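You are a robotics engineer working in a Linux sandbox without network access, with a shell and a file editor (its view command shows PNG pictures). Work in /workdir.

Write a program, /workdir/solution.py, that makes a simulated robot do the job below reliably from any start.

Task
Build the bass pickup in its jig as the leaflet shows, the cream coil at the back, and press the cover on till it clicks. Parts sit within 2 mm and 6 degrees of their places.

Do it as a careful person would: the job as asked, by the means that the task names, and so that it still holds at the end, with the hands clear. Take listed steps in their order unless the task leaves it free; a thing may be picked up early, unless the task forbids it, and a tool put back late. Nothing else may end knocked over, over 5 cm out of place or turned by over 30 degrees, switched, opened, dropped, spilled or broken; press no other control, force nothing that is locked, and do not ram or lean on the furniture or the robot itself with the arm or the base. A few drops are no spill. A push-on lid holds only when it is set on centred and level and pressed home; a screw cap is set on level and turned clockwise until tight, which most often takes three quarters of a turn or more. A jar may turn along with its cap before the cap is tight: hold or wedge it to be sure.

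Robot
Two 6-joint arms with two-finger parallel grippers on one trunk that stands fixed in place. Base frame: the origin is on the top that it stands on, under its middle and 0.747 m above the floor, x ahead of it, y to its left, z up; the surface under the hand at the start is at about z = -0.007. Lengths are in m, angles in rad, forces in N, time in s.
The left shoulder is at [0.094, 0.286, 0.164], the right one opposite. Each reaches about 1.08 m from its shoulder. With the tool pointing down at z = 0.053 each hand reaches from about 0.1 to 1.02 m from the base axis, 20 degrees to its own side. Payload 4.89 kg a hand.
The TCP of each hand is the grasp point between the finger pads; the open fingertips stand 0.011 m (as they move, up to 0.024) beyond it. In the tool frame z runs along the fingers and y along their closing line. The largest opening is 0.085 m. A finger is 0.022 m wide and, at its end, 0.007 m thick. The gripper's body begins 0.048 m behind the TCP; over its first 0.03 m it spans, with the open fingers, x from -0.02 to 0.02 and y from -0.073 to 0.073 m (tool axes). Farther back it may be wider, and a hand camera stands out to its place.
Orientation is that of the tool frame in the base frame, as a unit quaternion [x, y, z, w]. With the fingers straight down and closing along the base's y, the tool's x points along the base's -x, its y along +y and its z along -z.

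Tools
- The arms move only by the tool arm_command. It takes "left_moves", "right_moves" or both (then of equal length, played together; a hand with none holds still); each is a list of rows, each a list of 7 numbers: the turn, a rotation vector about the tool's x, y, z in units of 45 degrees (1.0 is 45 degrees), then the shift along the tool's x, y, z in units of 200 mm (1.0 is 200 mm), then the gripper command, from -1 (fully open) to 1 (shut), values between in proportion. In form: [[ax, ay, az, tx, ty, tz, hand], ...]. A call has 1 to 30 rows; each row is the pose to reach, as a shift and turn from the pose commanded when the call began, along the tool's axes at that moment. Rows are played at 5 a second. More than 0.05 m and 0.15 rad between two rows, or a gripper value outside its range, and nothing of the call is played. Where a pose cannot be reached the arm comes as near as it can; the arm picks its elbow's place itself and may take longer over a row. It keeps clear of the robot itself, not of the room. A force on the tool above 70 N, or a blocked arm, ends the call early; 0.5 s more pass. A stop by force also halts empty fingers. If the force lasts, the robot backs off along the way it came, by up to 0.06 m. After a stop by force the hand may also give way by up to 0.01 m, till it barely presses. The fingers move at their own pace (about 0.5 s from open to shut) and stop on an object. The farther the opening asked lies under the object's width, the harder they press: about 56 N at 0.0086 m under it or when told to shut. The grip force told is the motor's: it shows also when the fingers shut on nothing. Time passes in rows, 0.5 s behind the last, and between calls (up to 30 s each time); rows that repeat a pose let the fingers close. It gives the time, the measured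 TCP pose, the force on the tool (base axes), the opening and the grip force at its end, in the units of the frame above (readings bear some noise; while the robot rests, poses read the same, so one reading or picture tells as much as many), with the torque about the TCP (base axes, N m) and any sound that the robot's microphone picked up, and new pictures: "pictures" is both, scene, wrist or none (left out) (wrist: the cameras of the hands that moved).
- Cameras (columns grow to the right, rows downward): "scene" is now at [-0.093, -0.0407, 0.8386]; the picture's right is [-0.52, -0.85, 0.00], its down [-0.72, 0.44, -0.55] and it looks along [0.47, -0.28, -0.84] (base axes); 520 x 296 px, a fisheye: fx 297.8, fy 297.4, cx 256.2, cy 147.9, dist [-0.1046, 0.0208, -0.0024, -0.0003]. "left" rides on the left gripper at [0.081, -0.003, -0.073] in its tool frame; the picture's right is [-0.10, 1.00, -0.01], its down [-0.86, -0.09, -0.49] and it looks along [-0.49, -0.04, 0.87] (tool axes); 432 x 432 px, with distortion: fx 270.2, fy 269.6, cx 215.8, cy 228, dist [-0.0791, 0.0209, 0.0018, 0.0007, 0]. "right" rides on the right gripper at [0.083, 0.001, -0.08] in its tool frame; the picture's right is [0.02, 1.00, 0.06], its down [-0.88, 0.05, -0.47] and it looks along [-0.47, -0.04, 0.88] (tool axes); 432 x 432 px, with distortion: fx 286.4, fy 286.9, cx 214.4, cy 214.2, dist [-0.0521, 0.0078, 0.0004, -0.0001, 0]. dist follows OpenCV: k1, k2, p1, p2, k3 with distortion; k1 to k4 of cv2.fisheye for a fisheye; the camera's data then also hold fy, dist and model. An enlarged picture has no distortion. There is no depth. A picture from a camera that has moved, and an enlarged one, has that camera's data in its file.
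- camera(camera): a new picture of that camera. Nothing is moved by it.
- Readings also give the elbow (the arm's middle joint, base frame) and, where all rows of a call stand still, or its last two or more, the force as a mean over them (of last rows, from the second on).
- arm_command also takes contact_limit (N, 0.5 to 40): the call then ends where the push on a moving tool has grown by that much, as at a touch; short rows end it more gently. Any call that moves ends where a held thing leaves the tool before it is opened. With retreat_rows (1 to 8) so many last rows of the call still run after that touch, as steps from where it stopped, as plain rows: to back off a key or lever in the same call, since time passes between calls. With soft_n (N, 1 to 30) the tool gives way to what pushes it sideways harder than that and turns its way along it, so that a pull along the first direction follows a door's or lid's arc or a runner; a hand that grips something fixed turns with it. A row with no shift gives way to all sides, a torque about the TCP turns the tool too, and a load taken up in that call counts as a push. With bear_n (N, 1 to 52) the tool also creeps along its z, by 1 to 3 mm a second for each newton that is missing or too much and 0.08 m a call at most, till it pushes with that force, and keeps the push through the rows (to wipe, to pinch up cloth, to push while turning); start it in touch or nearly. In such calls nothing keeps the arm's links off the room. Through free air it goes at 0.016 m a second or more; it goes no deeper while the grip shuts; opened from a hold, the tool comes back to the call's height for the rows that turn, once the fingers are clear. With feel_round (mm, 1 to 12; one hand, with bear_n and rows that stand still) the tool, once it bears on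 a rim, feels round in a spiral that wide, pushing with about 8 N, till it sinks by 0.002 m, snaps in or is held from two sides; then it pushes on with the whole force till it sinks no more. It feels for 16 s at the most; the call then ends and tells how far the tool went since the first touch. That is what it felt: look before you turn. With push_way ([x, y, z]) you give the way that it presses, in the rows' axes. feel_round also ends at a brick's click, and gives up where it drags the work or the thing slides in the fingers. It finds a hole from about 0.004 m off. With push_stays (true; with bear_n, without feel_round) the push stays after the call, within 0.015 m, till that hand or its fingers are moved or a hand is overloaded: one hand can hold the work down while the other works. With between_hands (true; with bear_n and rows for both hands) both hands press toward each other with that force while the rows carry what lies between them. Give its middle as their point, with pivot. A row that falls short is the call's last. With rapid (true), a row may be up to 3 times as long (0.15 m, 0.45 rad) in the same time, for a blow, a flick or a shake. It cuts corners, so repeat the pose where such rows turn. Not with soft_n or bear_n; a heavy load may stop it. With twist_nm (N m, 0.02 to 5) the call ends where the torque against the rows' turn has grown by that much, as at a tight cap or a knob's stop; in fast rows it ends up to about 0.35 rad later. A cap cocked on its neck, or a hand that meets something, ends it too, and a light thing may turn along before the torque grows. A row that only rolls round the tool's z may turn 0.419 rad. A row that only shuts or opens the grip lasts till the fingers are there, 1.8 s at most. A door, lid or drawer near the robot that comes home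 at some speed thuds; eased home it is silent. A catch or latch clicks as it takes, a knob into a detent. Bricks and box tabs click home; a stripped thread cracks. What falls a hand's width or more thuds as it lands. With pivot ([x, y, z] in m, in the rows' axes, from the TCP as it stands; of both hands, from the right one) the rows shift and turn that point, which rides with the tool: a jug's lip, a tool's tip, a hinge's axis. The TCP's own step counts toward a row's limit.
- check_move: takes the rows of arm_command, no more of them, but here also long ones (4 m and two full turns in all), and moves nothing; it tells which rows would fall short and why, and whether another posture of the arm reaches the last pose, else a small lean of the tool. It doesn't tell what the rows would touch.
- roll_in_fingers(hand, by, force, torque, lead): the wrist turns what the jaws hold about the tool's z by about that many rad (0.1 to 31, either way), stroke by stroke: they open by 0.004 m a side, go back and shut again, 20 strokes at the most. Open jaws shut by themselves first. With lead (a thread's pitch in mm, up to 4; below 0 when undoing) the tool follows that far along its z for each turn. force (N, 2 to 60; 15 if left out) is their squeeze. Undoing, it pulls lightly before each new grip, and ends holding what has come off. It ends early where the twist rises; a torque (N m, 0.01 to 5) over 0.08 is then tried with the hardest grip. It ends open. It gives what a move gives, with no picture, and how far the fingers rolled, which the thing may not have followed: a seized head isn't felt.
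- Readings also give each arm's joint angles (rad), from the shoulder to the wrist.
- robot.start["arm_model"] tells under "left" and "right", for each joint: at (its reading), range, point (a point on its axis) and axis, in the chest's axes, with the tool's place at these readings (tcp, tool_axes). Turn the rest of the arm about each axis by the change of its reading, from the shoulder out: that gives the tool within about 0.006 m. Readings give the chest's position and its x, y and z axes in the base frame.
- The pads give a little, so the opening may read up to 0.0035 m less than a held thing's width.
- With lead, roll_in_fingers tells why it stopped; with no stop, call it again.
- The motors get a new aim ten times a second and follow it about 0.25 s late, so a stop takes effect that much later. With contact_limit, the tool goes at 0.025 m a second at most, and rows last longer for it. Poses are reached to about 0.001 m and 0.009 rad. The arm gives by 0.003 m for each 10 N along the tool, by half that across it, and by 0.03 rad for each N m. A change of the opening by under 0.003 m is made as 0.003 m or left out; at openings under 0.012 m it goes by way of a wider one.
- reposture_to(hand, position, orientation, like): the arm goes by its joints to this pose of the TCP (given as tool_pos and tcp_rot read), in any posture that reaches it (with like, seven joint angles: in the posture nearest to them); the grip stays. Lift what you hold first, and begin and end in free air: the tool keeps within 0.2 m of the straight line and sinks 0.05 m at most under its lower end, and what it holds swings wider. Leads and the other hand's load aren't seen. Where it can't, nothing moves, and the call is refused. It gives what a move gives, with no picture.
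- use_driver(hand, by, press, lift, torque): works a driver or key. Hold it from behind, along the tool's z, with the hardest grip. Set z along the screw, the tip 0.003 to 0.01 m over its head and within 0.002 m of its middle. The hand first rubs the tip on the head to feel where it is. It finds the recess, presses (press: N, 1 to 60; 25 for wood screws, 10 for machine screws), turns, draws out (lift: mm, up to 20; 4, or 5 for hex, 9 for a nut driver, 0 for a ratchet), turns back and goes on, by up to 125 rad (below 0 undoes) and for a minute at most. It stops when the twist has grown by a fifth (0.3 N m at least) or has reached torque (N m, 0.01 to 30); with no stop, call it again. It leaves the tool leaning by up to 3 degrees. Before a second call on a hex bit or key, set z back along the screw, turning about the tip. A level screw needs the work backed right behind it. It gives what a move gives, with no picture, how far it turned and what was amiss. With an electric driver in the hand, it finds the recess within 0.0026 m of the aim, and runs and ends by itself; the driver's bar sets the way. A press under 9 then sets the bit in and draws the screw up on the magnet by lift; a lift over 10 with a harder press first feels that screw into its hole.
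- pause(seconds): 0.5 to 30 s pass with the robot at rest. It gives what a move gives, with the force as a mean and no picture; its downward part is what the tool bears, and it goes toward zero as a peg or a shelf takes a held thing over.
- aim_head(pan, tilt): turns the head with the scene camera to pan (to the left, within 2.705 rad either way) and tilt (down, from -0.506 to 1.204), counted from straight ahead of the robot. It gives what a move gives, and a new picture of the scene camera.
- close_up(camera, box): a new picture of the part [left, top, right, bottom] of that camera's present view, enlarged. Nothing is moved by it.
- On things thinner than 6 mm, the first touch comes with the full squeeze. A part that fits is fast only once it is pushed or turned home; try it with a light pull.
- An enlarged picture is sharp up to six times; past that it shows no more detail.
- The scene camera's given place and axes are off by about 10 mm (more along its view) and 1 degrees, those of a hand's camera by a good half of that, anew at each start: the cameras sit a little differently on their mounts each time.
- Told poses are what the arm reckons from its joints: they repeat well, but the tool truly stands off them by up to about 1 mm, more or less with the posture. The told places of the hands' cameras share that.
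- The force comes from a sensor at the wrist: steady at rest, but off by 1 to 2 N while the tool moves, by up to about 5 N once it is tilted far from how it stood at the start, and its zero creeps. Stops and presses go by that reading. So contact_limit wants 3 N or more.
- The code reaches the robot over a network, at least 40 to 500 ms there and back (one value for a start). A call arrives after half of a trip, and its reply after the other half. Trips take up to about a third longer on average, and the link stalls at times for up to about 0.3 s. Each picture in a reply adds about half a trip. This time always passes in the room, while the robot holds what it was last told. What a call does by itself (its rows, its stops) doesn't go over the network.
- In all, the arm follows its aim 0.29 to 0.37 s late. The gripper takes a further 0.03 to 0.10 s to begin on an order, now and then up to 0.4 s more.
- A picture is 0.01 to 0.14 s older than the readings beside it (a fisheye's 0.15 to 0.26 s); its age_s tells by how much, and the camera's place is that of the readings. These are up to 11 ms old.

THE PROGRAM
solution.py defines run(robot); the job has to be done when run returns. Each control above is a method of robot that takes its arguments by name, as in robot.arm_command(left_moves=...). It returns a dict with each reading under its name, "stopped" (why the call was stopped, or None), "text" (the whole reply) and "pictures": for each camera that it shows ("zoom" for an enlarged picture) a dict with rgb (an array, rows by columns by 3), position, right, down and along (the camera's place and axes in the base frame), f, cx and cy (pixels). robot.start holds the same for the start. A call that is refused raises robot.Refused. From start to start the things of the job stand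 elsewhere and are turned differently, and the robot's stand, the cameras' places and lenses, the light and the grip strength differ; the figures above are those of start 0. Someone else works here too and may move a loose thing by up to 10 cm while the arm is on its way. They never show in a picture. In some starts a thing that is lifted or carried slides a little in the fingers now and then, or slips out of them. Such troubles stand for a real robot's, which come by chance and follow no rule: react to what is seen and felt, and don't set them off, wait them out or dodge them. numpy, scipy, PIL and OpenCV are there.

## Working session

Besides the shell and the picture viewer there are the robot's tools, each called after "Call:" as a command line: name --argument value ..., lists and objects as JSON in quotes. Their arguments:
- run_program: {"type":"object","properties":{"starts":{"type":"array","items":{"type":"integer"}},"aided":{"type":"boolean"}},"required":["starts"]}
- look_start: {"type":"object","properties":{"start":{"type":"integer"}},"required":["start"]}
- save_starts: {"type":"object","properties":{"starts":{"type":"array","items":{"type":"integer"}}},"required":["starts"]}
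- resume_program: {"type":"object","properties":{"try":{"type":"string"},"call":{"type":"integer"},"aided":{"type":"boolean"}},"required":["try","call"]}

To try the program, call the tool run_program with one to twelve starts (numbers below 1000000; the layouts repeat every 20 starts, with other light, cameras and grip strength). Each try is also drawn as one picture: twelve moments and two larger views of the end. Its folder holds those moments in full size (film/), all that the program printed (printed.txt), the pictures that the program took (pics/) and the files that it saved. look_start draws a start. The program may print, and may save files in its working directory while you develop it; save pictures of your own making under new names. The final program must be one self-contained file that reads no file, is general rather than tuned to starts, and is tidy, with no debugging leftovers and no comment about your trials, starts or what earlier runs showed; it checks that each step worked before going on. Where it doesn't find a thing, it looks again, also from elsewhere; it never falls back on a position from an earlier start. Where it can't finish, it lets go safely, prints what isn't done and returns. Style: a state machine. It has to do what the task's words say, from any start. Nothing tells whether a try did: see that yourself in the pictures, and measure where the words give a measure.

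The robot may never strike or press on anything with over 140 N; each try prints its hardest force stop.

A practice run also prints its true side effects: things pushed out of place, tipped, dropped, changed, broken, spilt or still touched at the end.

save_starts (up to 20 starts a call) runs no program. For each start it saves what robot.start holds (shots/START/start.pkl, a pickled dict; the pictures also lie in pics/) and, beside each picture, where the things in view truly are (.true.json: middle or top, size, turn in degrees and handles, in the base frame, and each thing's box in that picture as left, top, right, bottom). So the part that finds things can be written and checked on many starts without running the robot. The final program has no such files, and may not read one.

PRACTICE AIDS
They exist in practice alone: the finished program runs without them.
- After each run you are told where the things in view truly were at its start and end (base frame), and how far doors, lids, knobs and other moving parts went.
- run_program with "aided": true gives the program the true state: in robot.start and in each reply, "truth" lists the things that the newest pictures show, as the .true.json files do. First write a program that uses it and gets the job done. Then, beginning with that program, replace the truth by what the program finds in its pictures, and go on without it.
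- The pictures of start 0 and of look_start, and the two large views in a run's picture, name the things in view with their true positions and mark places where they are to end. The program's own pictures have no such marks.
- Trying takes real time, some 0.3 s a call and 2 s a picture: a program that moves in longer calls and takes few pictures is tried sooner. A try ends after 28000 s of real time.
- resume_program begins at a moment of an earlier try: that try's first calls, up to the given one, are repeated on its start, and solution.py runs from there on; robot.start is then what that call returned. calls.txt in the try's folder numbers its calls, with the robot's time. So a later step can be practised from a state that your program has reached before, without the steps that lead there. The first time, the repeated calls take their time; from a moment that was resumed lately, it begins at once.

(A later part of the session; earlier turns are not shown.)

```bash
cd /workdir/dev/src; head -n 400 e_job.py
```

```text
# ---------------------------------------------------------------- measuring

def find_jig(views, middle, reach, yaws):
    """Fits a jig of nominal size, which may seem nearer or farther than it is; gives pose and agreement."""
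    shape, fits = jig_shape(1.0), [(shift(*middle), 0.0)]
    for rough in scan(views, shape, FLAT, middle, reach, 1.5, yaws, 4):
        guesses = [pose @ shift(x, y) @ turn(z=yaw)
                   for pose in along_sight(rough, views[0], np.arange(-0.12, 0.121, 0.015))
                   for x, y, yaw in product(range(-6, 7, 2), range(-4, 5, 1), (-0.02, 0.02))]
        fits.append(best_fit(views, shape, [rough] + guesses, (10, 10, 20, 0.02, 0.02, 0.1)))
    return max(fits, key=lambda fit: fit[1])


def back_side_first(views, pose):
    """Turns a jig's pose so that its red tab is at the back."""
    shape = jig_shape(1.0)

    def redness(option):
        tones = [view.tone(shape, option) for view in views]
        return sum(tone[0] - tone[1] for tone in tones if tone is not None)

    return max(pose, pose @ turn(z=PI), key=redness)


def solve_mount(sights, rough, scale):
    """From (view, fitted jig) pairs: the jig's pose, the kit's scale, the camera's correction, the miss in pixels."""
    points = np.array(list(product((-55, 0, 55), (-35, 35), (-3, 7))), float)

    def unpack(values):
        return shift(*values[:3]) @ turn(z=values[3]), scale or values[4], step_pose(values[5:])

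    def misses(values):
        jig, size, correction = unpack(values)
        seen = [view.project(apply(view.camera @ inv(view.told @ correction) @ jig, points * size))
                - view.project(apply(fitted, points)) for view, fitted in sights]
        return np.r_[np.ravel(seen), values[5:] / [8, 8, 8, 0.02, 0.02, 0.02], values[4] - 1]

    start = np.r_[place(rough), heading(rough), 1, np.zeros(6)]
    solution = least_squares(misses, least_squares(misses, start).x, loss="cauchy", x_scale="jac")
    return (*unpack(solution.x), np.median(np.abs(solution.fun)))


def alike(first, second):
    step = pose_step(inv(first) @ second)
    return norm(step[:3]) < 10 and abs(first[:3, 1] @ second[:3, 1]) > 0.85


def by_the_ends(hold):
    return abs(hold[1, 2]) > 0.7


def squared_hold(hold):
    """A part's pose in the tool frame once the shut fingers have centred and squared it."""
    across = hold[:3, 1 + by_the_ends(hold)]
    squaring = Rotation.align_vectors((0, np.sign(across[1]), 0), across)[0].as_matrix()
    return pose_of((hold[0, 3], 0, hold[2, 3]), squaring @ hold[:3, :3])


# ---------------------------------------------------------------- the job

LOOK_HEIGHT = 75.0     # the first look at a part is from this far over its grasp
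CARRY_HEIGHT = 46.0    # what travels stays this far over the board, or over the top that it came from
MOST_VISITS = 40       # of one state for one step
SHUFFLES = ((0, 0), (0, 0), (0.7, 0), (-0.7, 0), (0, 0.6), (0, -0.6), (1.4, 0), (-1.4, 0),
            (0.7, 0.5), (-0.7, -0.5), (0.7, -0.5), (-0.7, 0.5))    # where a part is offered to its seat, in turn
CALIBRATION_STATIONS = (    # the tool's yaw, roll and pitch, then its offset from the jig along x and y and its distance
    (PI / 2, 0, 0, -15, 0, 130), (PI / 2, 0, 0, -15, -60, 110), (PI / 2, 0, 0, -15, 0, 65), (0, -0.5, 0, -15, 0, 90),
    (0, 0, 0, -15, -65, 100), (0, 0, 0.4, -15, 0, 80), (0, 0, 0, -15, 65, 100), (0, 0.5, 0, -15, 0, 90),
    (-PI / 2, 0, 0.5, -15, 0, 80), (-PI / 2, 0, -0.3, -15, 0, 100), (-PI / 2, 0, 0, 60, 0, 150),
    (-PI / 2, 0, 0, -55, 0, 190), (-PI / 2, 0, 0, -15, 60, 110), (-PI / 2, 0, 0, -15, 0, 65))
PRESS_PLACES = (0, -25, 25)    # along the cover, in turn
PITCH = 0.96           # of the hand that takes a lying pole to stand it up


class Job:
    """The state machine: each state is a method that returns the next one."""

    def __init__(self, robot):
        self.robot = robot
        self.arms = [Arm(robot, "right"), Arm(robot, "left")]
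        self.arm = None                # the arm that is not parked
        self.bench = None
        self.head_correction = np.eye(4)
        self.target = None             # the thing being fetched
        self.hold = None               # its pose in the tool frame
        self.gap = 0.0                 # the room between each finger and it on the way down
        self.first_view = None
        self.offers = 0                # how often the held part was offered to its seat
        self.reviewed = False
        self.last_seen = None          # where a part went missing
        self.unswept = []              # places still to be searched with a hand camera
        self.misses = []               # sightings that a closer look did not bear out
        self.failed_grasps = []
        self.visits = Counter()

    def run(self):
        state = self.clear
        while state:
            self.visits[state] += 1
            note('STATE', state.__name__, self.step.name if self.bench and self.step else '')  # DEV
            try:
                state = state() if self.visits[state] <= MOST_VISITS else self.give_up
            except self.robot.Refused:
                note('  REFUSAL', __import__('traceback').format_exc())  # DEV
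                state = self.recover

    @property
    def step(self):
        return next((step for step in self.bench.steps if not step.done), None)

    @property
    def seat(self):
        return self.bench.jig @ self.step.seat

    @property
    def width(self):
        """That of the target between the fingers."""
        return 2 * self.target.kind.shape.half[1 + by_the_ends(self.hold)]

    # ---- helpers

    def head_views(self, pan=0.0, tilt=1.1):
        lens = self.robot.aim_head(pan=pan, tilt=tilt)["pictures"]["scene"]
        boxes = [zoom_box(lens, apply(inv(camera_pose(lens)), (x, y, 0)), 370) for x, y in product((130, 430), (300, 0, -300))]
        return [View(self.robot.close_up(camera="scene", box=box)["pictures"]["zoom"], self.head_correction) for box in boxes]

    def use(self, arm):
        """Makes this the working arm, or with None parks both."""
        if arm is not self.arm:
            if self.arm:
                self.arm.park()
            self.arm = arm
            if arm:
                arm.swing(*place(self.bench.pose)[:2])
                if not arm.calibrated:
                    self.calibrate(self.bench.pose, self.bench.scale)
                self.bench.jig = at_height(self.bench.jig, arm.jig_height or self.bench.jig[2, 3])

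    def calibrate(self, rough, scale=None):
        """Looks at the jig from many sides to learn how the working arm's camera sits; gives the jig's pose and scale."""
        arm, sights = self.arm, []
        for yaw, roll, pitch, *offset in CALIBRATION_STATIONS:
            attitude = turn(z=arm.outward * yaw) @ turn(arm.outward * roll, pitch) @ DOWN
            arm.move(shift(*place(rough)) @ attitude @ shift(*np.multiply(offset, (1, arm.outward, -1))))
            view = arm.look(place(rough), 160 if sights else 240)
            pose, mark = self.sight_jig(view, rough)
            keep('sight', view, 'jig', 1.0, pose, mark)  # DEV
            if mark > 0.5:
                rough = rough if sights else at_height(levelled(pose), rough[2, 3])
                sights.append((view, pose))
        if len(sights) < 9:
            return None
        jig, scale, correction, miss = solve_mount(sights, rough, scale)
        note('  CAL', arm.side, place(jig), heading(jig), 'scale', scale * 100, pose_step(correction) * MR, 'miss', miss)  # DEV
        if miss > 2:
            return None
        arm.correction, arm.calibrated, arm.jig_height = correction, True, jig[2, 3]
        return jig, scale

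    def sight_jig(self, view, rough):
        """Where a jig of nominal size would have to be to look like the one in the view."""
        if self.bench is None:
            return find_jig([view], place(rough), 35, heading(rough) + np.array([-0.04, 0, 0.04]))
        jig, offsets = self.bench.jig, np.arange(-14, 14.1, 1.0)
        guesses = [pose @ shift(x, y) for pose in along_sight(jig, view, (-0.04, 0, 0.04)) for x, y in product(offsets, offsets)]
        pose, mark = best_fit([view], self.bench.assembly, [jig] + guesses, (10, 10, 10, 0.02, 0.02, 0.05))
        return along_sight(pose, view, [1 / self.bench.scale - 1])[0], mark

    def track_jig(self, screen):
        """Measures the jig anew, past a thing (pose, shape) that hides some of it; tells whether it showed."""
        bench = self.bench
        view = self.arm.look(place(bench.jig), 150, [(screen[0], screen[1].blocks + [[-1], [1]])])
        guesses = [bench.jig @ shift(x, y) for x, y in product(range(-5, 6), repeat=2)]
        pose, mark = best_fit([view], bench.assembly, [bench.jig] + guesses, (3, 3, 0.01, 0.0002, 0.0002, 0.02), 2)
        note('  jig', pose_step(inv(bench.pose) @ pose) * MR, mark)  # DEV
        keep('jig', view, bench.assembly, bench.scale, pose, mark)  # DEV
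        if mark < 0.33:
            return False
        bench.jig = at_height(levelled(pose), bench.jig[2, 3])
        return True

    def doubt(self, thing):
        """What speaks against a sighting: its place among look-alikes, an odd rest, closer looks in vain."""
        x, y, _ = place(inv(self.bench.pose) @ thing.pose) / self.bench.scale
        on_leaflet, on_label, on_jig = y > 205 and abs(x) < 320, -295 < x < -170 and -118 < y < -95, abs(x) < 55 and abs(y) < 35
        in_vain = sum(miss.kind is thing.kind and apart(miss.pose, thing.pose) < 8 for miss in self.misses)
        return 0.3 * on_leaflet + 0.1 * (on_label or on_jig) + 0.15 * in_vain

    def catalogue(self, views):
        """Lists the parts that are still needed as the head camera shows them."""
        bench = self.bench
        needed = Counter(step.kind for step in bench.steps if not step.done)
        bench.loose = []
        for view in views:
            view.camera = view.told @ self.head_correction
            view.screens = bench.screens
        for kind in sorted(needed, key=lambda kind: -kind.shape.half.prod()):
            things = bench.sightings(views, kind, (290, 0, bench.board_top), (290, 430), 100 if kind.is_pole else 50)
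            for thing in things:
                thing.mark -= self.doubt(thing)
            rank = 0
            for thing in sorted(things, key=lambda thing: -thing.mark):
                if (rank < needed[kind] + 2 * kind.is_pole and thing.mark > (0.33 if rank < needed[kind] else 0.45)
                        and not bench.is_taken(thing, bench.loose, views[0])):
                    thing.likely, rank = rank < needed[kind], rank + 1
                    bench.loose.append(thing)
                    note('  seen', kind.name, place(thing.pose), np.degrees(heading(thing.pose)), thing.upright, thing.mark)  # DEV

    def spot(self, view, kind, middle, reach):
        """The best fit of a kind of part in an area of a hand camera's view, leaving out the other known things."""
        bench, best = self.bench, Thing(kind, shift(*middle), 0.0)
        others = [thing for thing in bench.loose if thing is not self.target and thing.likely]
        near = [seen for seen in bench.sightings([view], kind, middle, reach, 12) if not bench.is_taken(seen, others, view)]
        for seen in near[:4]:
            lying = is_lying_pole(kind.shape, seen.pose)
            poses = along_sight(seen.pose, view, [0] if lying else np.arange(-0.1, 0.101, 0.01))
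            guesses = [shift(x, y) @ pose for pose in poses for x, y in product(range(-2, 3), repeat=2)]
            pose, _ = best_fit([view], kind.shape, [seen.pose] + guesses, level_spread(seen.pose, 0.01 if lying else 3))
            fit = Thing(kind, pose, kind.mark(view, pose))
            if fit.mark > best.mark and kind.has_colour(view, pose) and not bench.is_taken(fit, others, view):
                best = fit
        return best

    def triangulate(self, thing, first, second):
        """A thing's pose from two views. If it rests on a known surface, that tells its height better than they do."""
        shape, views = thing.kind.shape, [first, second]
        if thing.askew:
            return tidied(shape, refine(views, shape, thing.pose, (1, 1, 1, 0.02, 0.02, 0.02)))
        guesses = along_sight(thing.pose, first, np.r_[0, -0.1:0.101:0.003])
        if is_lying_pole(shape, thing.pose):
            guesses.extend(thing.pose @ LYING_NUDGES)
        pose, mark = best_fit(views, shape, guesses, level_spread(thing.pose, 3))
        rested = self.bench.settle(shape, pose, place(first.camera))
        rested = refine(views, shape, rested, level_spread(rested, 0.01))
        note('  tri', pose[2, 3] - rested[2, 3], mark, agreement(views, shape, rested))  # DEV
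        if abs(rested[2, 3] - pose[2, 3]) < 1.8 or agreement(views, shape, rested) > mark - 0.03:
            pose = rested
        tilts = [guess @ turn(y=angle) for guess in along_sight(pose, first, np.r_[0, -0.06:0.061:0.004])
                 for angle in np.r_[0, -0.5:0.51:0.02]]
        tilted, tilted_mark = best_fit(views, shape, tilts, (3, 3, 3, 0.05, 0.1, 0.1))
        note('  tilt', pose_step(inv(pose) @ tilted) * MR, tilted_mark, 'TILTED' * int(tilted_mark > mark + 0.08 and norm(tilted[2, :3] - pose[2, :3]) > 0.07))  # DEV
        if tilted_mark > mark + 0.08 and norm(tilted[2, :3] - pose[2, :3]) > 0.07:
            pose = tilted
        return refine([second], shape, pose, level_spread(pose, 0.01))

    def grasps(self, arm, leans):
        """Ways to take the target, as (cost, tool pose, gap), the best first."""
        thing, options = self.target, []
        _, half_y, half_z = thing.kind.shape.half
        frame, top, ways = thing.pose, half_z, [(0, half_y), (PI, half_y)]
        offsets = range(-24, 25, 8)
        if thing.kind.is_pole and thing.upright:
            ways, offsets = [(yaw, half_y) for yaw in np.arange(0, 2 * PI, PI / 12)], [0]
        elif thing.kind.is_pole:
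            frame, top, offsets = thing.pose @ inv(LYING), half_y, (0, -8, 8)
            ways += [(-PI / 2, half_z), (PI / 2, half_z)]
        elif not thing.upright:
            frame, top = thing.pose @ turn(x=-np.copysign(PI / 2, thing.pose[2, 1])), half_y
            ways = [(0, half_z), (PI, half_z)]
        deepest = min(thing.kind.depth, 2 * top - 1.3)
        for (yaw, half), offset, lean, gap, depth in product(ways, offsets, leans, (5, 2.5), {deepest, min(deepest, 4.3)}):
            if depth < deepest and half == top:
                continue
            pose = (frame @ turn(z=yaw) @ shift(offset, 0, top - depth + 8 * abs(np.sin(lean))) @ turn(y=lean)
                    @ DOWN @ shift(z=-fingertip(2 * half)))
            if arm.may_reach(pose):
                room = self.bench.clearance(arm, pose, 2 * (half + gap), thing)
                cost = (max(0, 6 - room) + 3 * max(0, 2 - room) + abs(offset) / 10 + 4 * abs(lean) + 1.2 * (5 - gap)
                        + 2.5 * (half > half_y) + 1.2 * (deepest - depth) + 0.2 * abs(arm.roll(pose))
                        + 2 * sum(alike(pose, failed) for failed in self.failed_grasps))
                options.append((cost, pose, gap))
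        return sorted(options, key=lambda option: option[0])

    def plan_grasp(self):
        """Picks an arm and a hold for the target that are within reach; tells whether there is one."""
        for leans, dearest in (((0,), 12), ((0, -0.3, 0.3, -0.55, 0.55), 40)):
            for arm in sorted(self.arms, key=lambda arm: arm is not self.arm):
                refused = []
                for cost, pose, gap in self.grasps(arm, leans):
                    if cost > dearest or any(norm(pose_step(inv(pose) @ other)[3:]) < 0.24 for other in refused):
                        continue
                    self.use(arm)
                    above, near = self.approach(pose)
                    if arm.calibrated and arm.can_reach(*self.route(above), near, pose):
                        self.hold, self.gap = inv(pose) @ self.target.pose, gap
                        note('  plan', arm.side, 'cost', cost, 'gap', gap, 'yaw', np.degrees(heading(pose)), 'lean', pose[2, 0], 'refused', len(refused))  # DEV
                        return True
                    refused.append(pose)
        return False

    def approach(self, grasp):
        """The two poses by which the hand comes to a grasp."""
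        near = grasp @ shift(z=-self.target.kind.depth - 22)
        return at_height(near, grasp[2, 3] + LOOK_HEIGHT), near

    def overlook(self, spot, aside=0):
        """A wide view of a place on the board, from a hand that stands so far aside; None if it can't get there."""
        arm = self.arm
        arm.width = WIDE_OPEN
        for lean in (0, -0.45):
            stations = [at_height(levelled(spot), self.bench.board_top) @ turn(z=yaw) @ turn(y=lean) @ DOWN
                        @ shift(-30, aside, -150) for yaw in np.arange(0, 2 * PI, PI / 3)]
            for station in sorted(stations, key=lambda pose: abs(arm.roll(pose))):
                if (arm.may_reach(station) and self.bench.clearance(arm, station, WIDE_OPEN) > 15
                        and arm.can_reach(*self.route(station)) and arm.reach(*self.route(station))):
                    return arm.look((*place(spot)[:2], self.bench.board_top + 15), 210, self.bench.screens)
        return None

    def route(self, goal):
        """Waypoints to a pose, by way of the jig when that is no great detour."""
        hub = at_height(self.bench.pose, max(goal[2, 3], self.arm.pose[2, 3]))
        if min(apart(self.arm.pose, hub), apart(hub, goal), apart(self.arm.pose, goal)) < 100:
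            return [goal]
        return [pose_of(place(hub), DOWN), goal]

    def lift(self, below):
        """Raises the tool till what reaches so far below it may travel."""
        return self.arm.rise_to(self.bench.board_top + CARRY_HEIGHT + below, stride=15)

    def holding(self):
        return self.hold is not None and self.arm.width < self.width and abs(self.arm.opening - self.width) < 3

    def measure_hold(self):
        """Measures how the target sits in the fingers; tells whether it showed."""
        arm, kind = self.arm, self.target.kind
        held = arm.pose @ self.hold
        view = arm.look(place(held), kind.field)
        still = refine([view], kind.shape, held, (0.3, 0.3, 0.05, 0.002, 0.003, 0.005))
        still_mark = agreement([view], kind.shape, still)
        pinch = arm.pose @ shift(z=fingertip(self.width) - kind.depth / 2)
        slid = [pinch @ shift(x, 0, z) @ turn(y=angle) @ inv(pinch) @ held
                for x, z, angle in product(range(-10, 11), range(-4, 9), np.arange(-0.3, 0.31, 0.03))]
        pose, mark = best_fit([view], kind.shape, [held] + slid, (1.5, 0.3, 1.5, 0.004, 0.04, 0.005), prior=held)
        note('  hold still', pose_step(inv(held) @ still) * MR, still_mark, 'free', pose_step(inv(held) @ pose) * MR, mark)  # DEV
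        slide = pose_step(inv(still) @ pose)
        if mark < still_mark + (0.15 if norm(slide[:3]) < 1.8 and abs(slide[4]) < 0.03 else 0.07):
            pose = still @ shift((inv(still) @ held)[0, 3] / 2)    # one view tells lengthwise no better than the grasp
        else:  # DEV
            note('  SLID')  # DEV
        keep('hold', view, kind.name, self.bench.scale, pose, mark)  # DEV
        self.hold = inv(arm.pose) @ pose
        return mark > 0.45

    def correct_hold(self, higher):
        """A touch has shown the held part to be so much higher than it looked: it is nearer along the line of sight."""
        arm = self.arm
        held = arm.pose @ self.hold
        sight = place(arm.pose @ arm.mount @ arm.correction) - place(held)
        note('  CORRECTED', higher)  # DEV
        self.hold = inv(arm.pose) @ shift(*sight * 0.8 * higher / sight[2]) @ held

    def facing(self, frame, tool):
        """A tool pose given in a frame that may be turned end for end, whichever suits the wrist."""
        return min((frame @ turn(z=yaw) @ tool for yaw in (0, PI)), key=lambda pose: abs(self.arm.roll(pose)))

    def tool_for_seat(self, height, shuffle=(0, 0)):
        """The aim that holds the target so high over its seat. A turn finer than the arm can make is left out."""
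        arm = self.arm
        goal = self.facing(self.seat @ shift(*shuffle, height), inv(self.hold))
        if norm(pose_step(inv(arm.pose) @ goal)[3:]) > 0.01:
            return goal
        foot = apply(self.hold, (0, 0, -self.step.kind.shape.half[2]))
        return pose_of(apply(goal, foot) - arm.pose[:3, :3] @ foot, arm.aim)

    def let_go(self):
        self.arm.grip(self.width + 7)
        self.arm.move(self.arm.aim @ shift(z=-20), stride=8)
        self.lift(25)

    def feel(self, tool):
        """Lowers the hand till it touches; gives its height over this pose."""
        self.arm.move(shift(z=-3.5) @ tool, stride=2, contact_limit=4)
        note('  felt', self.arm.pose[2, 3] - tool[2, 3])  # DEV
        return self.arm.pose[2, 3] - tool[2, 3]

    def withdraw(self):
        if self.arm:
            self.arm.rise_to(PARK_HEIGHT - 100)
            self.arm.grip(WIDE_OPEN)

    def find_stage(self, radius, attitudes):
        """A free spot on the board where the hand can take these poses, given from the spot; None without one."""
        arm, bench, asked = self.arm, self.bench, 0
        for spot in sorted(bench.free_spots(radius), key=lambda spot: apart(spot, arm.pose) + 0.5 * apart(spot, bench.pose)):
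            stages = [spot @ turn(z=yaw) for yaw in np.arange(0, 2 * PI, PI / 6)]
            for stage in sorted(stages, key=lambda stage: abs(arm.roll(stage @ attitudes[0]))):
                poses = [stage @ attitude for attitude in attitudes]
                if all(arm.may_reach(pose) and bench.clearance(arm, pose, self.width + 8) > 2 for pose in poses):
                    if arm.can_reach(*self.route(at_height(poses[0], arm.pose[2, 3])), *poses):
                        note('  stage', place(stage), np.degrees(heading(stage)), asked)  # DEV
                        return stage
                    asked += 1
                    if asked > 60:
                        return None
        return None

    def lower_onto(self, goal):
        """Carries the held part over to a tool pose and lowers it till it touches; tells whether it is still held."""
```

```bash
cd /workdir/dev/src; tail -n +401 e_job.py
```

```text
        arm = self.arm
        if arm.reach(*self.route(at_height(goal, max(arm.pose[2, 3], goal[2, 3] + 8))), stride=25):
            if arm.move(shift(z=5) @ goal, stride=5, contact_limit=8):
                arm.move(shift(z=-3) @ goal, stride=1.5, contact_limit=3)
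        return self.holding()

    # ---- states

    def clear(self):
        for arm in self.arms:
            arm.park()
        return self.find_bench

    def find_bench(self):
        """Finds the jig with the head camera, then measures it and both cameras' errors."""
        self.use(None)
        again = self.visits[self.find_bench] - 1
        views = self.head_views(0.2 * np.sin(2 * again), 1.1 - 0.02 * again)
        rough, mark = find_jig(views, np.array([300, 0, 20]), (280, 400), np.arange(0, PI, 0.06))
        note('  rough', place(rough), heading(rough), mark)  # DEV
        if mark < 0.6:
            return self.find_bench
        rough = back_side_first(views, rough)
        self.arm = self.arms[again % 2]
        self.arm.swing(*place(rough)[:2])
        eye = place(views[0].camera)
        measured = self.calibrate(levelled(along_sight(rough, views[0], [(20 - rough[2, 3]) / (rough[2, 3] - eye[2])])[0]))
        if measured is None:
            return self.find_bench
        self.bench = Bench(*measured)
        self.last_seen = self.bench.pose
        seeming = along_sight(rough, views[0], [self.bench.scale - 1])[0]
        self.head_correction = inv(views[0].told) @ self.bench.pose @ inv(seeming) @ views[0].told
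        note('  head', pose_step(self.head_correction) * MR)  # DEV
        self.catalogue(views)
        return self.choose

    def survey(self):
        self.use(None)
        again = self.visits[self.survey] - 1
        self.catalogue(self.head_views(0.1 * np.sin(2 * again)))
        return self.choose

    def search(self):
        """Looks from two sides for a part that has fallen or sits badly, however it may lie."""
        self.use(self.arm or self.arms[0])
        bench, kind = self.bench, self.step.kind
        views = [view for view in (self.overlook(self.last_seen, aside) for aside in (-45, 45)) if view]
        thing = bench.fallen(views, kind, place(at_height(self.last_seen, bench.board_top + 22)), 70)
        note('  FALLEN', place(inv(bench.jig) @ thing.pose), (inv(bench.jig) @ thing.pose)[:3, 2], thing.mark)  # DEV
        [keep('fallen', view, kind.name, bench.scale, thing.pose, thing.mark) for view in views]  # DEV
        if thing.mark < SURE:
            return self.verify if apart(self.last_seen, self.seat) < 20 and not self.visits[self.verify] else self.survey
        if norm(place(thing.pose) - place(self.seat)) < 2 and self.visits[self.press] < self.visits[self.grasp]:
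            return self.verify
        self.target, self.first_view = thing, views[0]
        bench.loose.append(thing)
        return self.grasp

    def sweep(self):
        """Searches the whole top with a hand camera, beginning where the part was last seen."""
        self.use(self.arm or self.arms[0])
        bench = self.bench
        if self.visits[self.sweep] == 1:
            spots = [shift(x, y, bench.board_top) for x, y in product(range(60, 541, 120), range(-360, 361, 120))]
            self.unswept = sorted(spots, key=lambda spot: apart(spot, self.last_seen))
        while self.unswept:
            spot = self.unswept.pop(0)
            view = self.overlook(spot)
            thing = view and self.spot(view, self.step.kind, place(spot), 75)
            note('  swept', place(spot), thing and (place(thing.pose), thing.mark))  # DEV
            if thing and thing.mark - self.doubt(thing) / 2 > SURE - 0.08:
                bench.loose.append(thing)
                return self.choose
        return self.give_up

    def choose(self):
        """Picks the part for the next step; one that lies in the way on the jig comes first."""
        if self.step is None:
            return self.finish
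        things = [thing for thing in self.bench.loose if thing.kind is self.step.kind]
        if things:
            self.target = max(things, key=lambda thing: thing.mark + (thing.likely and apart(thing.pose, self.bench.jig) < 55))
            return self.locate
        if self.visits[self.survey] < 2 + self.visits[self.grasp]:
            return self.survey
        return next((state for state in (self.search, self.verify) if not self.visits[state]), self.sweep)

    def locate(self):
        """Takes a first close look at the target."""
        thing, bench = self.target, self.bench
        if thing.askew:
            bench.loose.remove(thing)
            self.last_seen = thing.pose
            return self.search
        if not self.plan_grasp():
            return self.pass_over
        arm, kind = self.arm, thing.kind
        arm.width = self.width + 45
        station, _ = self.approach(thing.pose @ inv(self.hold))
        steeper = at_height(station @ shift(x=-45), station[2, 3])
        if bench.clearance(arm, steeper, arm.width) > 8 and arm.can_reach(*self.route(steeper)):
            station = steeper
        if not arm.reach(*self.route(station)):
            return self.pass_over
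        self.first_view = arm.look(place(thing.pose), kind.field + 40, bench.screens)
        seen = self.spot(self.first_view, kind, place(thing.pose) - (0, 0, kind.shape.rise(thing.pose)), 25)
        note('  first', place(seen.pose) - place(thing.pose), seen.upright, seen.mark)  # DEV
        keep('first', self.first_view, kind.name, bench.scale, seen.pose, seen.mark)  # DEV
        if seen.mark < SURE - 0.05:
            self.failed_grasps.append(thing.pose @ inv(self.hold))
            return self.pass_over
        moved = apart(seen.pose, thing.pose)
        thing.pose, thing.likely = seen.pose, True
        return self.locate if moved > 15 else self.grasp

    def pass_over(self):
        """The target is not where it seemed to be, or out of reach."""
        self.last_seen = self.target.pose
        self.misses.append(self.target)
        self.bench.loose.remove(self.target)
        if self.arm:
            self.lift(25)
        return self.survey if self.target.mark > 0.62 else self.choose

    def grasp(self):
        """Measures the target from just over it, and takes it."""
        thing, bench = self.target, self.bench
        if not self.plan_grasp():
            return self.pass_over
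        arm, kind = self.arm, thing.kind
        arm.width = self.width + 2 * self.gap + 14
        above, near = self.approach(thing.pose @ inv(self.hold))
        if not arm.reach(*self.route(above), near, stride=20):
            return self.pass_over
        view = arm.look(place(thing.pose), kind.field, bench.screens)
        thing.pose = pose = self.triangulate(thing, self.first_view, view)
        goal, mark = pose @ inv(self.hold), kind.mark(view, pose)
        note('  second', place(pose), 'moved', place(pose) - place(thing.pose), 'foot', pose[2, 3] - kind.shape.rise(pose) - self.bench.board_top, 'uv', place(inv(self.bench.pose) @ pose)[:2] / self.bench.scale, mark)  # DEV
        keep('second', view, kind.name, bench.scale, pose, mark)  # DEV
        if mark < SURE or bench.is_taken(thing, [], view):
            self.failed_grasps.append(goal)
            return self.pass_over
        arm.grip(self.width + 2 * self.gap)
        arm.move(goal, stride=4, contact_limit=5)
        if norm(place(arm.pose) - place(goal)) < kind.depth / 2:
            arm.grip(self.width - kind.squeeze)
        if not self.holding():
            note('  GRASP FAILED')  # DEV
            self.failed_grasps.append(goal)
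            self.let_go()
            return self.locate
        self.hold, self.offers, arm.clicked = squared_hold(inv(arm.pose) @ pose), 0, False
        bench.loose.remove(thing)
        if thing.askew:
            arm.move(arm.aim @ shift(z=-kind.shape.half[2]), stride=3, contact_limit=8)
        self.lift(arm.pose[2, 3] - max(pose[2, 3] - kind.shape.rise(pose), bench.board_top))
        if not self.holding():
            return self.dropped
        return self.carry if thing.upright else self.set_down if by_the_ends(self.hold) else self.stand_up

    def stand_up(self):
        """Lays a lying pole on a free spot, takes it there with the hand pitched, and sets it down on its end."""
        arm, kind = self.arm, self.target.kind
        radius, _, half = kind.shape.half
        if self.hold[0, 2] > 0:
            self.hold = self.hold @ turn(x=PI)
        lying = shift(z=radius) @ LYING
        pitched = [shift(half - 6.2, 0, 1.2) @ turn(y=angle) @ DOWN @ shift(11, 0, -fingertip(self.width))
                   for angle in np.linspace(0, PITCH, 8)]
        slant_hold = inv(pitched[-1]) @ lying
        raising = [shift(z=half + 14) @ turn(y=angle) @ inv(slant_hold) for angle in np.linspace(PI / 2, 0, 7)]
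        stage = self.find_stage(30, [lying @ inv(self.hold), pitched[4], pitched[-1], raising[3], shift(z=half) @ inv(slant_hold)])
        if stage is None:
            return self.set_down
        if not self.lower_onto(stage @ lying @ inv(self.hold)):
            return self.dropped
        stage = shift(z=(arm.pose @ self.hold)[2, 3] - radius - stage[2, 3]) @ stage
        arm.grip(self.width + 5)
        arm.move(*[stage @ shift(z=1) @ pose for pose in pitched])
        arm.move(stage @ shift(z=-0.3) @ pitched[-1])
        arm.grip(self.width - kind.squeeze)
        self.hold = squared_hold(inv(arm.pose) @ stage @ lying)
        if not (self.holding() and arm.move(*[stage @ pose for pose in raising], stride=10) and self.holding()):
            return self.dropped
        self.measure_hold()
        if not self.lower_onto(stage @ shift(z=half) @ inv(self.hold)):
            return self.dropped
        return self.release

    def set_down(self):
        """Puts the held part on a free spot, to be taken anew. One that lay on its side is leant over to fall flat."""
        arm, thing = self.arm, self.target
        shape = thing.kind.shape
        self.lift(40)
        rest = FLAT if thing.upright else LYING if thing.kind.is_pole else turn(x=np.copysign(0.75, thing.pose[2, 1]))
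        attitude = shift(z=shape.rise(rest)) @ rest @ inv(self.hold)
        stage = self.find_stage(shape.half.max() + 12, [shift(z=4) @ attitude])
        if not self.lower_onto(thing.pose @ inv(self.hold) if stage is None else stage @ attitude):
            return self.dropped
        if not (thing.upright or thing.kind.is_pole):
            arm.move(shift(z=3) @ arm.aim)
        return self.release

    def release(self):
        """Leaves the held part where it has been lowered."""
        thing, held = self.target, self.arm.pose @ self.hold
        thing.pose = levelled(held) @ (LYING if is_lying_pole(thing.kind.shape, held) else FLAT)
        self.bench.loose.append(thing)
        self.let_go()
        return self.verify if self.offers == len(SHUFFLES) else self.locate

    def carry(self):
        """Brings the held part to over its seat, and measures both there."""
        arm, kind = self.arm, self.target.kind
        over = self.tool_for_seat(kind.entry + 14)
        arm.move(at_height(over, max(over[2, 3], arm.pose[2, 3])), stride=25)
        if self.holding() and self.measure_hold() and self.track_jig((arm.pose @ self.hold, kind.shape)):
            arm.move(self.tool_for_seat(kind.entry + 7), stride=8)
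            arm.move(self.tool_for_seat(kind.entry + 3), stride=3, contact_limit=5)
            return self.insert if self.holding() else self.dropped
        return self.set_down if self.holding() else self.dropped

    def insert(self):
        """Lowers the held part into its seat by touch. Where it stops short, it is offered a little aside next."""
        arm, kind = self.arm, self.target.kind
        shuffle = SHUFFLES[self.offers]
        self.offers += 1
        if arm.move(self.tool_for_seat(kind.entry + 1.5, shuffle), stride=3, contact_limit=6):
            arm.move(self.tool_for_seat(max(0, kind.depth - kind.proud) - 0.5, shuffle), stride=2, contact_limit=kind.push)
        short = (arm.pose @ self.hold)[2, 3] - self.seat[2, 3]
        note('  inserted', place(inv(self.seat) @ arm.pose @ self.hold), 'REFUSED' * int(short > kind.guided))  # DEV
        if short < kind.guided or (kind.snaps and arm.clicked) or not self.holding():
            self.let_go()
            return self.verify
        late = kind.entry * self.bench.scale - short
        if -6 < late < -0.9 or 2 < late < 4:
            self.correct_hold(late)
        arm.move(shift(z=max(late, 0) + 4) @ arm.aim, stride=5)
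        if not self.holding():
            return self.dropped
        if self.offers == len(SHUFFLES):
            return self.set_down
        return self.carry if late < -0.9 or self.offers % 4 == 0 else self.insert

    def verify(self):
        """Looks whether a part sits in the seat."""
        self.use(self.arm or self.arms[0])
        arm, kind = self.arm, self.step.kind
        station = self.facing(self.seat, shift(z=kind.shape.half[2] + 48) @ DOWN)
        arm.move(at_height(station, max(station[2, 3], self.bench.board_top + 75)))
        arm.grip(WIDE_OPEN)
        self.track_jig((self.seat, kind.shape))
        seat = self.seat
        view = arm.look(place(seat) + (0, 0, kind.shape.half[2]), kind.field, self.bench.screens)
        if kind.is_pole:
            guesses, spread = [seat @ shift(z=z) for z in np.arange(0, 14, 0.5)], (0.1, 0.1, 5, 0.003, 0.003, 0.003)
        else:
            guesses = [seat @ shift(z=z) @ turn(y=angle) for z, angle in product(range(7), np.r_[0, -0.09:0.1:0.03])]
            spread = (0.5, 0.5, 3, 0.01, 0.03, 0.02)
        pose, mark = best_fit([view], kind.shape, guesses, spread, prior=seat)
        miss = pose_step(inv(seat) @ pose)
        note('  VERIFY', self.step.name, miss * MR, mark, kind.has_colour(view, pose))  # DEV
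        keep('verify', view, kind.name, self.bench.scale, pose, mark)  # DEV
        shown = mark > SURE and kind.has_colour(view, pose)
        home = shown and norm(miss[:2]) < 1.5 and abs(miss[2]) < 1 and norm(miss[3:]) < 0.03
        self.target = Thing(kind, pose if home else seat, 1.0, likely=shown)
        return self.accept if home and not kind.snaps else self.press

    def press(self):
        """Feels with the shut fingers how high the part stands and pushes it home, the cover till it clicks."""
        arm, kind, turns = self.arm, self.step.kind, self.visits[self.press]
        along = PRESS_PLACES[(turns - 1) % len(PRESS_PLACES)] if kind.snaps else 0
        tool = self.facing(self.seat @ shift(along, 0, kind.shape.half[2]), DOWN @ shift(z=-fingertip(0)))
        arm.grip(0)
        arm.move(shift(z=kind.entry + 4) @ tool, stride=15)
        height = self.feel(tool)
        for force in (25, 40, 52) if kind.snaps else (12, 25):
            if (-2.2 if kind.snaps else 1) < height < kind.guided + 0.5 and (self.target.likely or not kind.is_pole):
                arm.command([arm.aim] * 12, bear_n=force)
                arm.aim = shift(z=-0.4 * force) @ arm.pose    # the arm has given way by about so much
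                arm.move(shift(z=6) @ arm.pose, stride=4)
                height = self.feel(tool)
            if kind.snaps and arm.clicked:
                break
        note('  PRESSED', height, arm.clicked)  # DEV
        arm.move(shift(z=20) @ arm.aim, stride=10)
        self.lift(25)
        if kind.snaps and arm.clicked:
            return self.accept
        if height < -2.2:
            return self.survey
        if kind.snaps and height < (kind.guided if turns % len(PRESS_PLACES) else 1.2):
            return self.press if turns < 3 * len(PRESS_PLACES) else self.give_up
        self.last_seen = self.seat
        return self.accept if height < 1.2 else self.search

    def accept(self):
        step = self.step
        miss = pose_step(inv(self.seat) @ self.target.pose)
        step.offset = step.offset @ shift(*np.clip(miss[:2] / 2, -0.3, 0.3)) @ turn(z=np.clip(miss[5], -0.01, 0.01))
        step.done = True
        self.bench.refresh()
        self.visits.clear()
        return self.review if self.step and self.step.kind.snaps and not self.reviewed else self.choose

    def review(self):
        """Looks whether all poles still sit in their holes, before the cover goes on."""
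        arm, bench = self.arm, self.bench
        self.reviewed = True
        arm.move(self.facing(bench.jig, shift(z=90) @ DOWN @ shift(-25)))
        arm.grip(WIDE_OPEN)
        view = arm.look(place(bench.jig) + (0, 0, 24), 100)
        for step in bench.steps:
            if step.kind.is_pole:
                step.done = step.kind.has_colour(view, bench.jig @ step.seat)
                note('  review', step.done, view.tone(step.kind.shape, bench.jig @ step.seat) - view.brightness, 'MISSING' * (not step.done))  # DEV
        bench.refresh()
        return self.choose

    def dropped(self):
        """The part has left the fingers."""
        self.last_seen = self.arm.pose @ self.hold
        self.let_go()
        return self.search

    def recover(self):
        """A call was refused: frees the hand and takes stock anew."""
        if self.bench is None:
            return self.find_bench
        return self.set_down if self.arm and self.holding() else self.survey

    def finish(self):
        self.withdraw()
        print("The pickup is built and its cover has clicked home.")

    def give_up(self):
        with suppress(self.robot.Refused):
            if self.arm and self.holding():
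                self.set_down()
                self.let_go()
            self.withdraw()
        steps = [step.name for step in self.bench.steps if not step.done] if self.bench else ["all, the jig was not found"]
        print("Not done:", ", ".join(steps))


def run(robot):
    robot = Counting(robot)  # DEV
    Job(robot).run()
```

Call:
run_program --starts '[22,23]'

```text
start 22: the program ran to its end; ended at 2444 s after 1324 calls; force stops 0; side effects: none; picture: runs/018_start22/film.png
truly, at the start (base frame, m): bar magnet middle [0.253, 0.156, 0.021], turned 87.0 degrees; cream coil middle [0.316, 0.152, 0.017], turned -93.0 degrees; black coil middle [0.418, 0.055, 0.017], turned 113.0 degrees; pole piece middle [0.477, -0.19, 0.022], turned -7.0 degrees; pole piece middle [0.415, -0.171, 0.022], turned -33.0 degrees; pickup cover middle [0.45, -0.087, 0.022], turned 88.0 degrees; pickup leaflet middle [0.631, -0.051, 0.131], turned -93.0 degrees; blue band t-shirt middle [0.766, 0.332, 0.04], its own corners (two of the hem, then the upper outer ends) [[0.763, 0.445, 0.0], [0.787, 0.314, 0.0], [0.648, 0.432, 0.0], [0.832, 0.401, -0.001]], the middle of its top edge [0.727, 0.209, 0.001], 13% lying open; pickup base plate middle [0.311, -0.032, 0.03], turned -93.0 degrees; pickup kit board middle [0.354, -0.035, 0.012], turned -93.0 degrees
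truly, at the end (base frame, m): cream coil middle [0.323, -0.032, 0.039], turned -93.0 degrees; black coil middle [0.3, -0.032, 0.039], turned 87.0 degrees; pole piece middle [0.323, -0.041, 0.036], turned 75.0 degrees; pole piece middle [0.303, -0.078, 0.029], turned 87.0 degrees; pole piece middle [0.322, -0.06, 0.037], turned -86.0 degrees; pole piece middle [0.261, 0.028, 0.015], turned 13.0 degrees; pole piece middle [0.325, -0.005, 0.037], turned 120.0 degrees; pole piece middle [0.301, -0.004, 0.036], turned -44.0 degrees; pole piece middle [0.3, -0.023, 0.036], turned 29.0 degrees; pickup cover middle [0.451, -0.087, 0.022], turned 88.0 degrees; pickup base plate middle [0.311, -0.032, 0.03], turned -93.0 degrees; pickup kit board middle [0.354, -0.035, 0.012], turned -93.0 degrees; pickup leaflet middle [0.631, -0.051, 0.131], turned -93.0 degrees
Not done: pole 3 of the black coil, pole 4 of the black coil, cover

start 23: the program ran to its end; ended at 987 s after 553 calls; force stops 0; side effects: none; picture: runs/018_start23/film.png
truly, at the start (base frame, m): bar magnet middle [0.226, 0.191, 0.017], turned -103.0 degrees; cream coil middle [0.231, 0.129, 0.013], turned -145.0 degrees; black coil middle [0.336, 0.174, 0.013], turned -97.0 degrees; pole piece middle [0.347, -0.153, 0.019], turned -179.0 degrees; pole piece middle [0.435, -0.036, 0.019], turned 127.0 degrees; pole piece middle [0.459, 0.073, 0.019], turned -23.0 degrees; pole piece middle [0.355, -0.07, 0.019], turned 84.0 degrees; pickup cover middle [0.361, 0.013, 0.018], turned -159.0 degrees; pickup leaflet middle [0.584, -0.018, 0.128], turned -96.0 degrees; blue band t-shirt middle [0.734, 0.338, 0.037], its own corners (two of the hem, then the upper outer ends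) [[0.738, 0.451, -0.003], [0.754, 0.319, -0.003], [0.623, 0.445, -0.003], [0.805, 0.403, -0.004]], the middle of its top edge [0.688, 0.217, -0.002], 13% lying open; pickup kit board middle [0.3, -0.002, 0.009], turned -97.0 degrees; pickup base plate middle [0.258, 0.003, 0.026], turned -97.0 degrees
truly, at the end (base frame, m): cream coil middle [0.188, 0.077, 0.017], turned -93.0 degrees; black coil middle [0.336, 0.174, 0.013], turned -97.0 degrees; pole piece middle [0.435, -0.036, 0.019], turned 127.0 degrees; pole piece middle [0.459, 0.073, 0.019], turned -23.0 degrees; pickup cover middle [0.362, 0.014, 0.018], turned -159.0 degrees; blue band t-shirt middle [0.734, 0.338, 0.037], its own corners (two of the hem, then the upper outer ends) [[0.738, 0.451, -0.003], [0.754, 0.319, -0.003], [0.623, 0.445, -0.003], [0.805, 0.403, -0.004]], the middle of its top edge [0.688, 0.217, -0.002], 13% lying open; pickup leaflet middle [0.584, -0.018, 0.128], turned -96.0 degrees
Not done: cream coil, black coil, pole 1 of the cream coil, pole 2 of the cream coil, pole 3 of the cream coil, pole 4 of the cream coil, pole 1 of the black coil, pole 2 of the black coil, pole 3 of the black coil, pole 4 of the black coil, cover
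```

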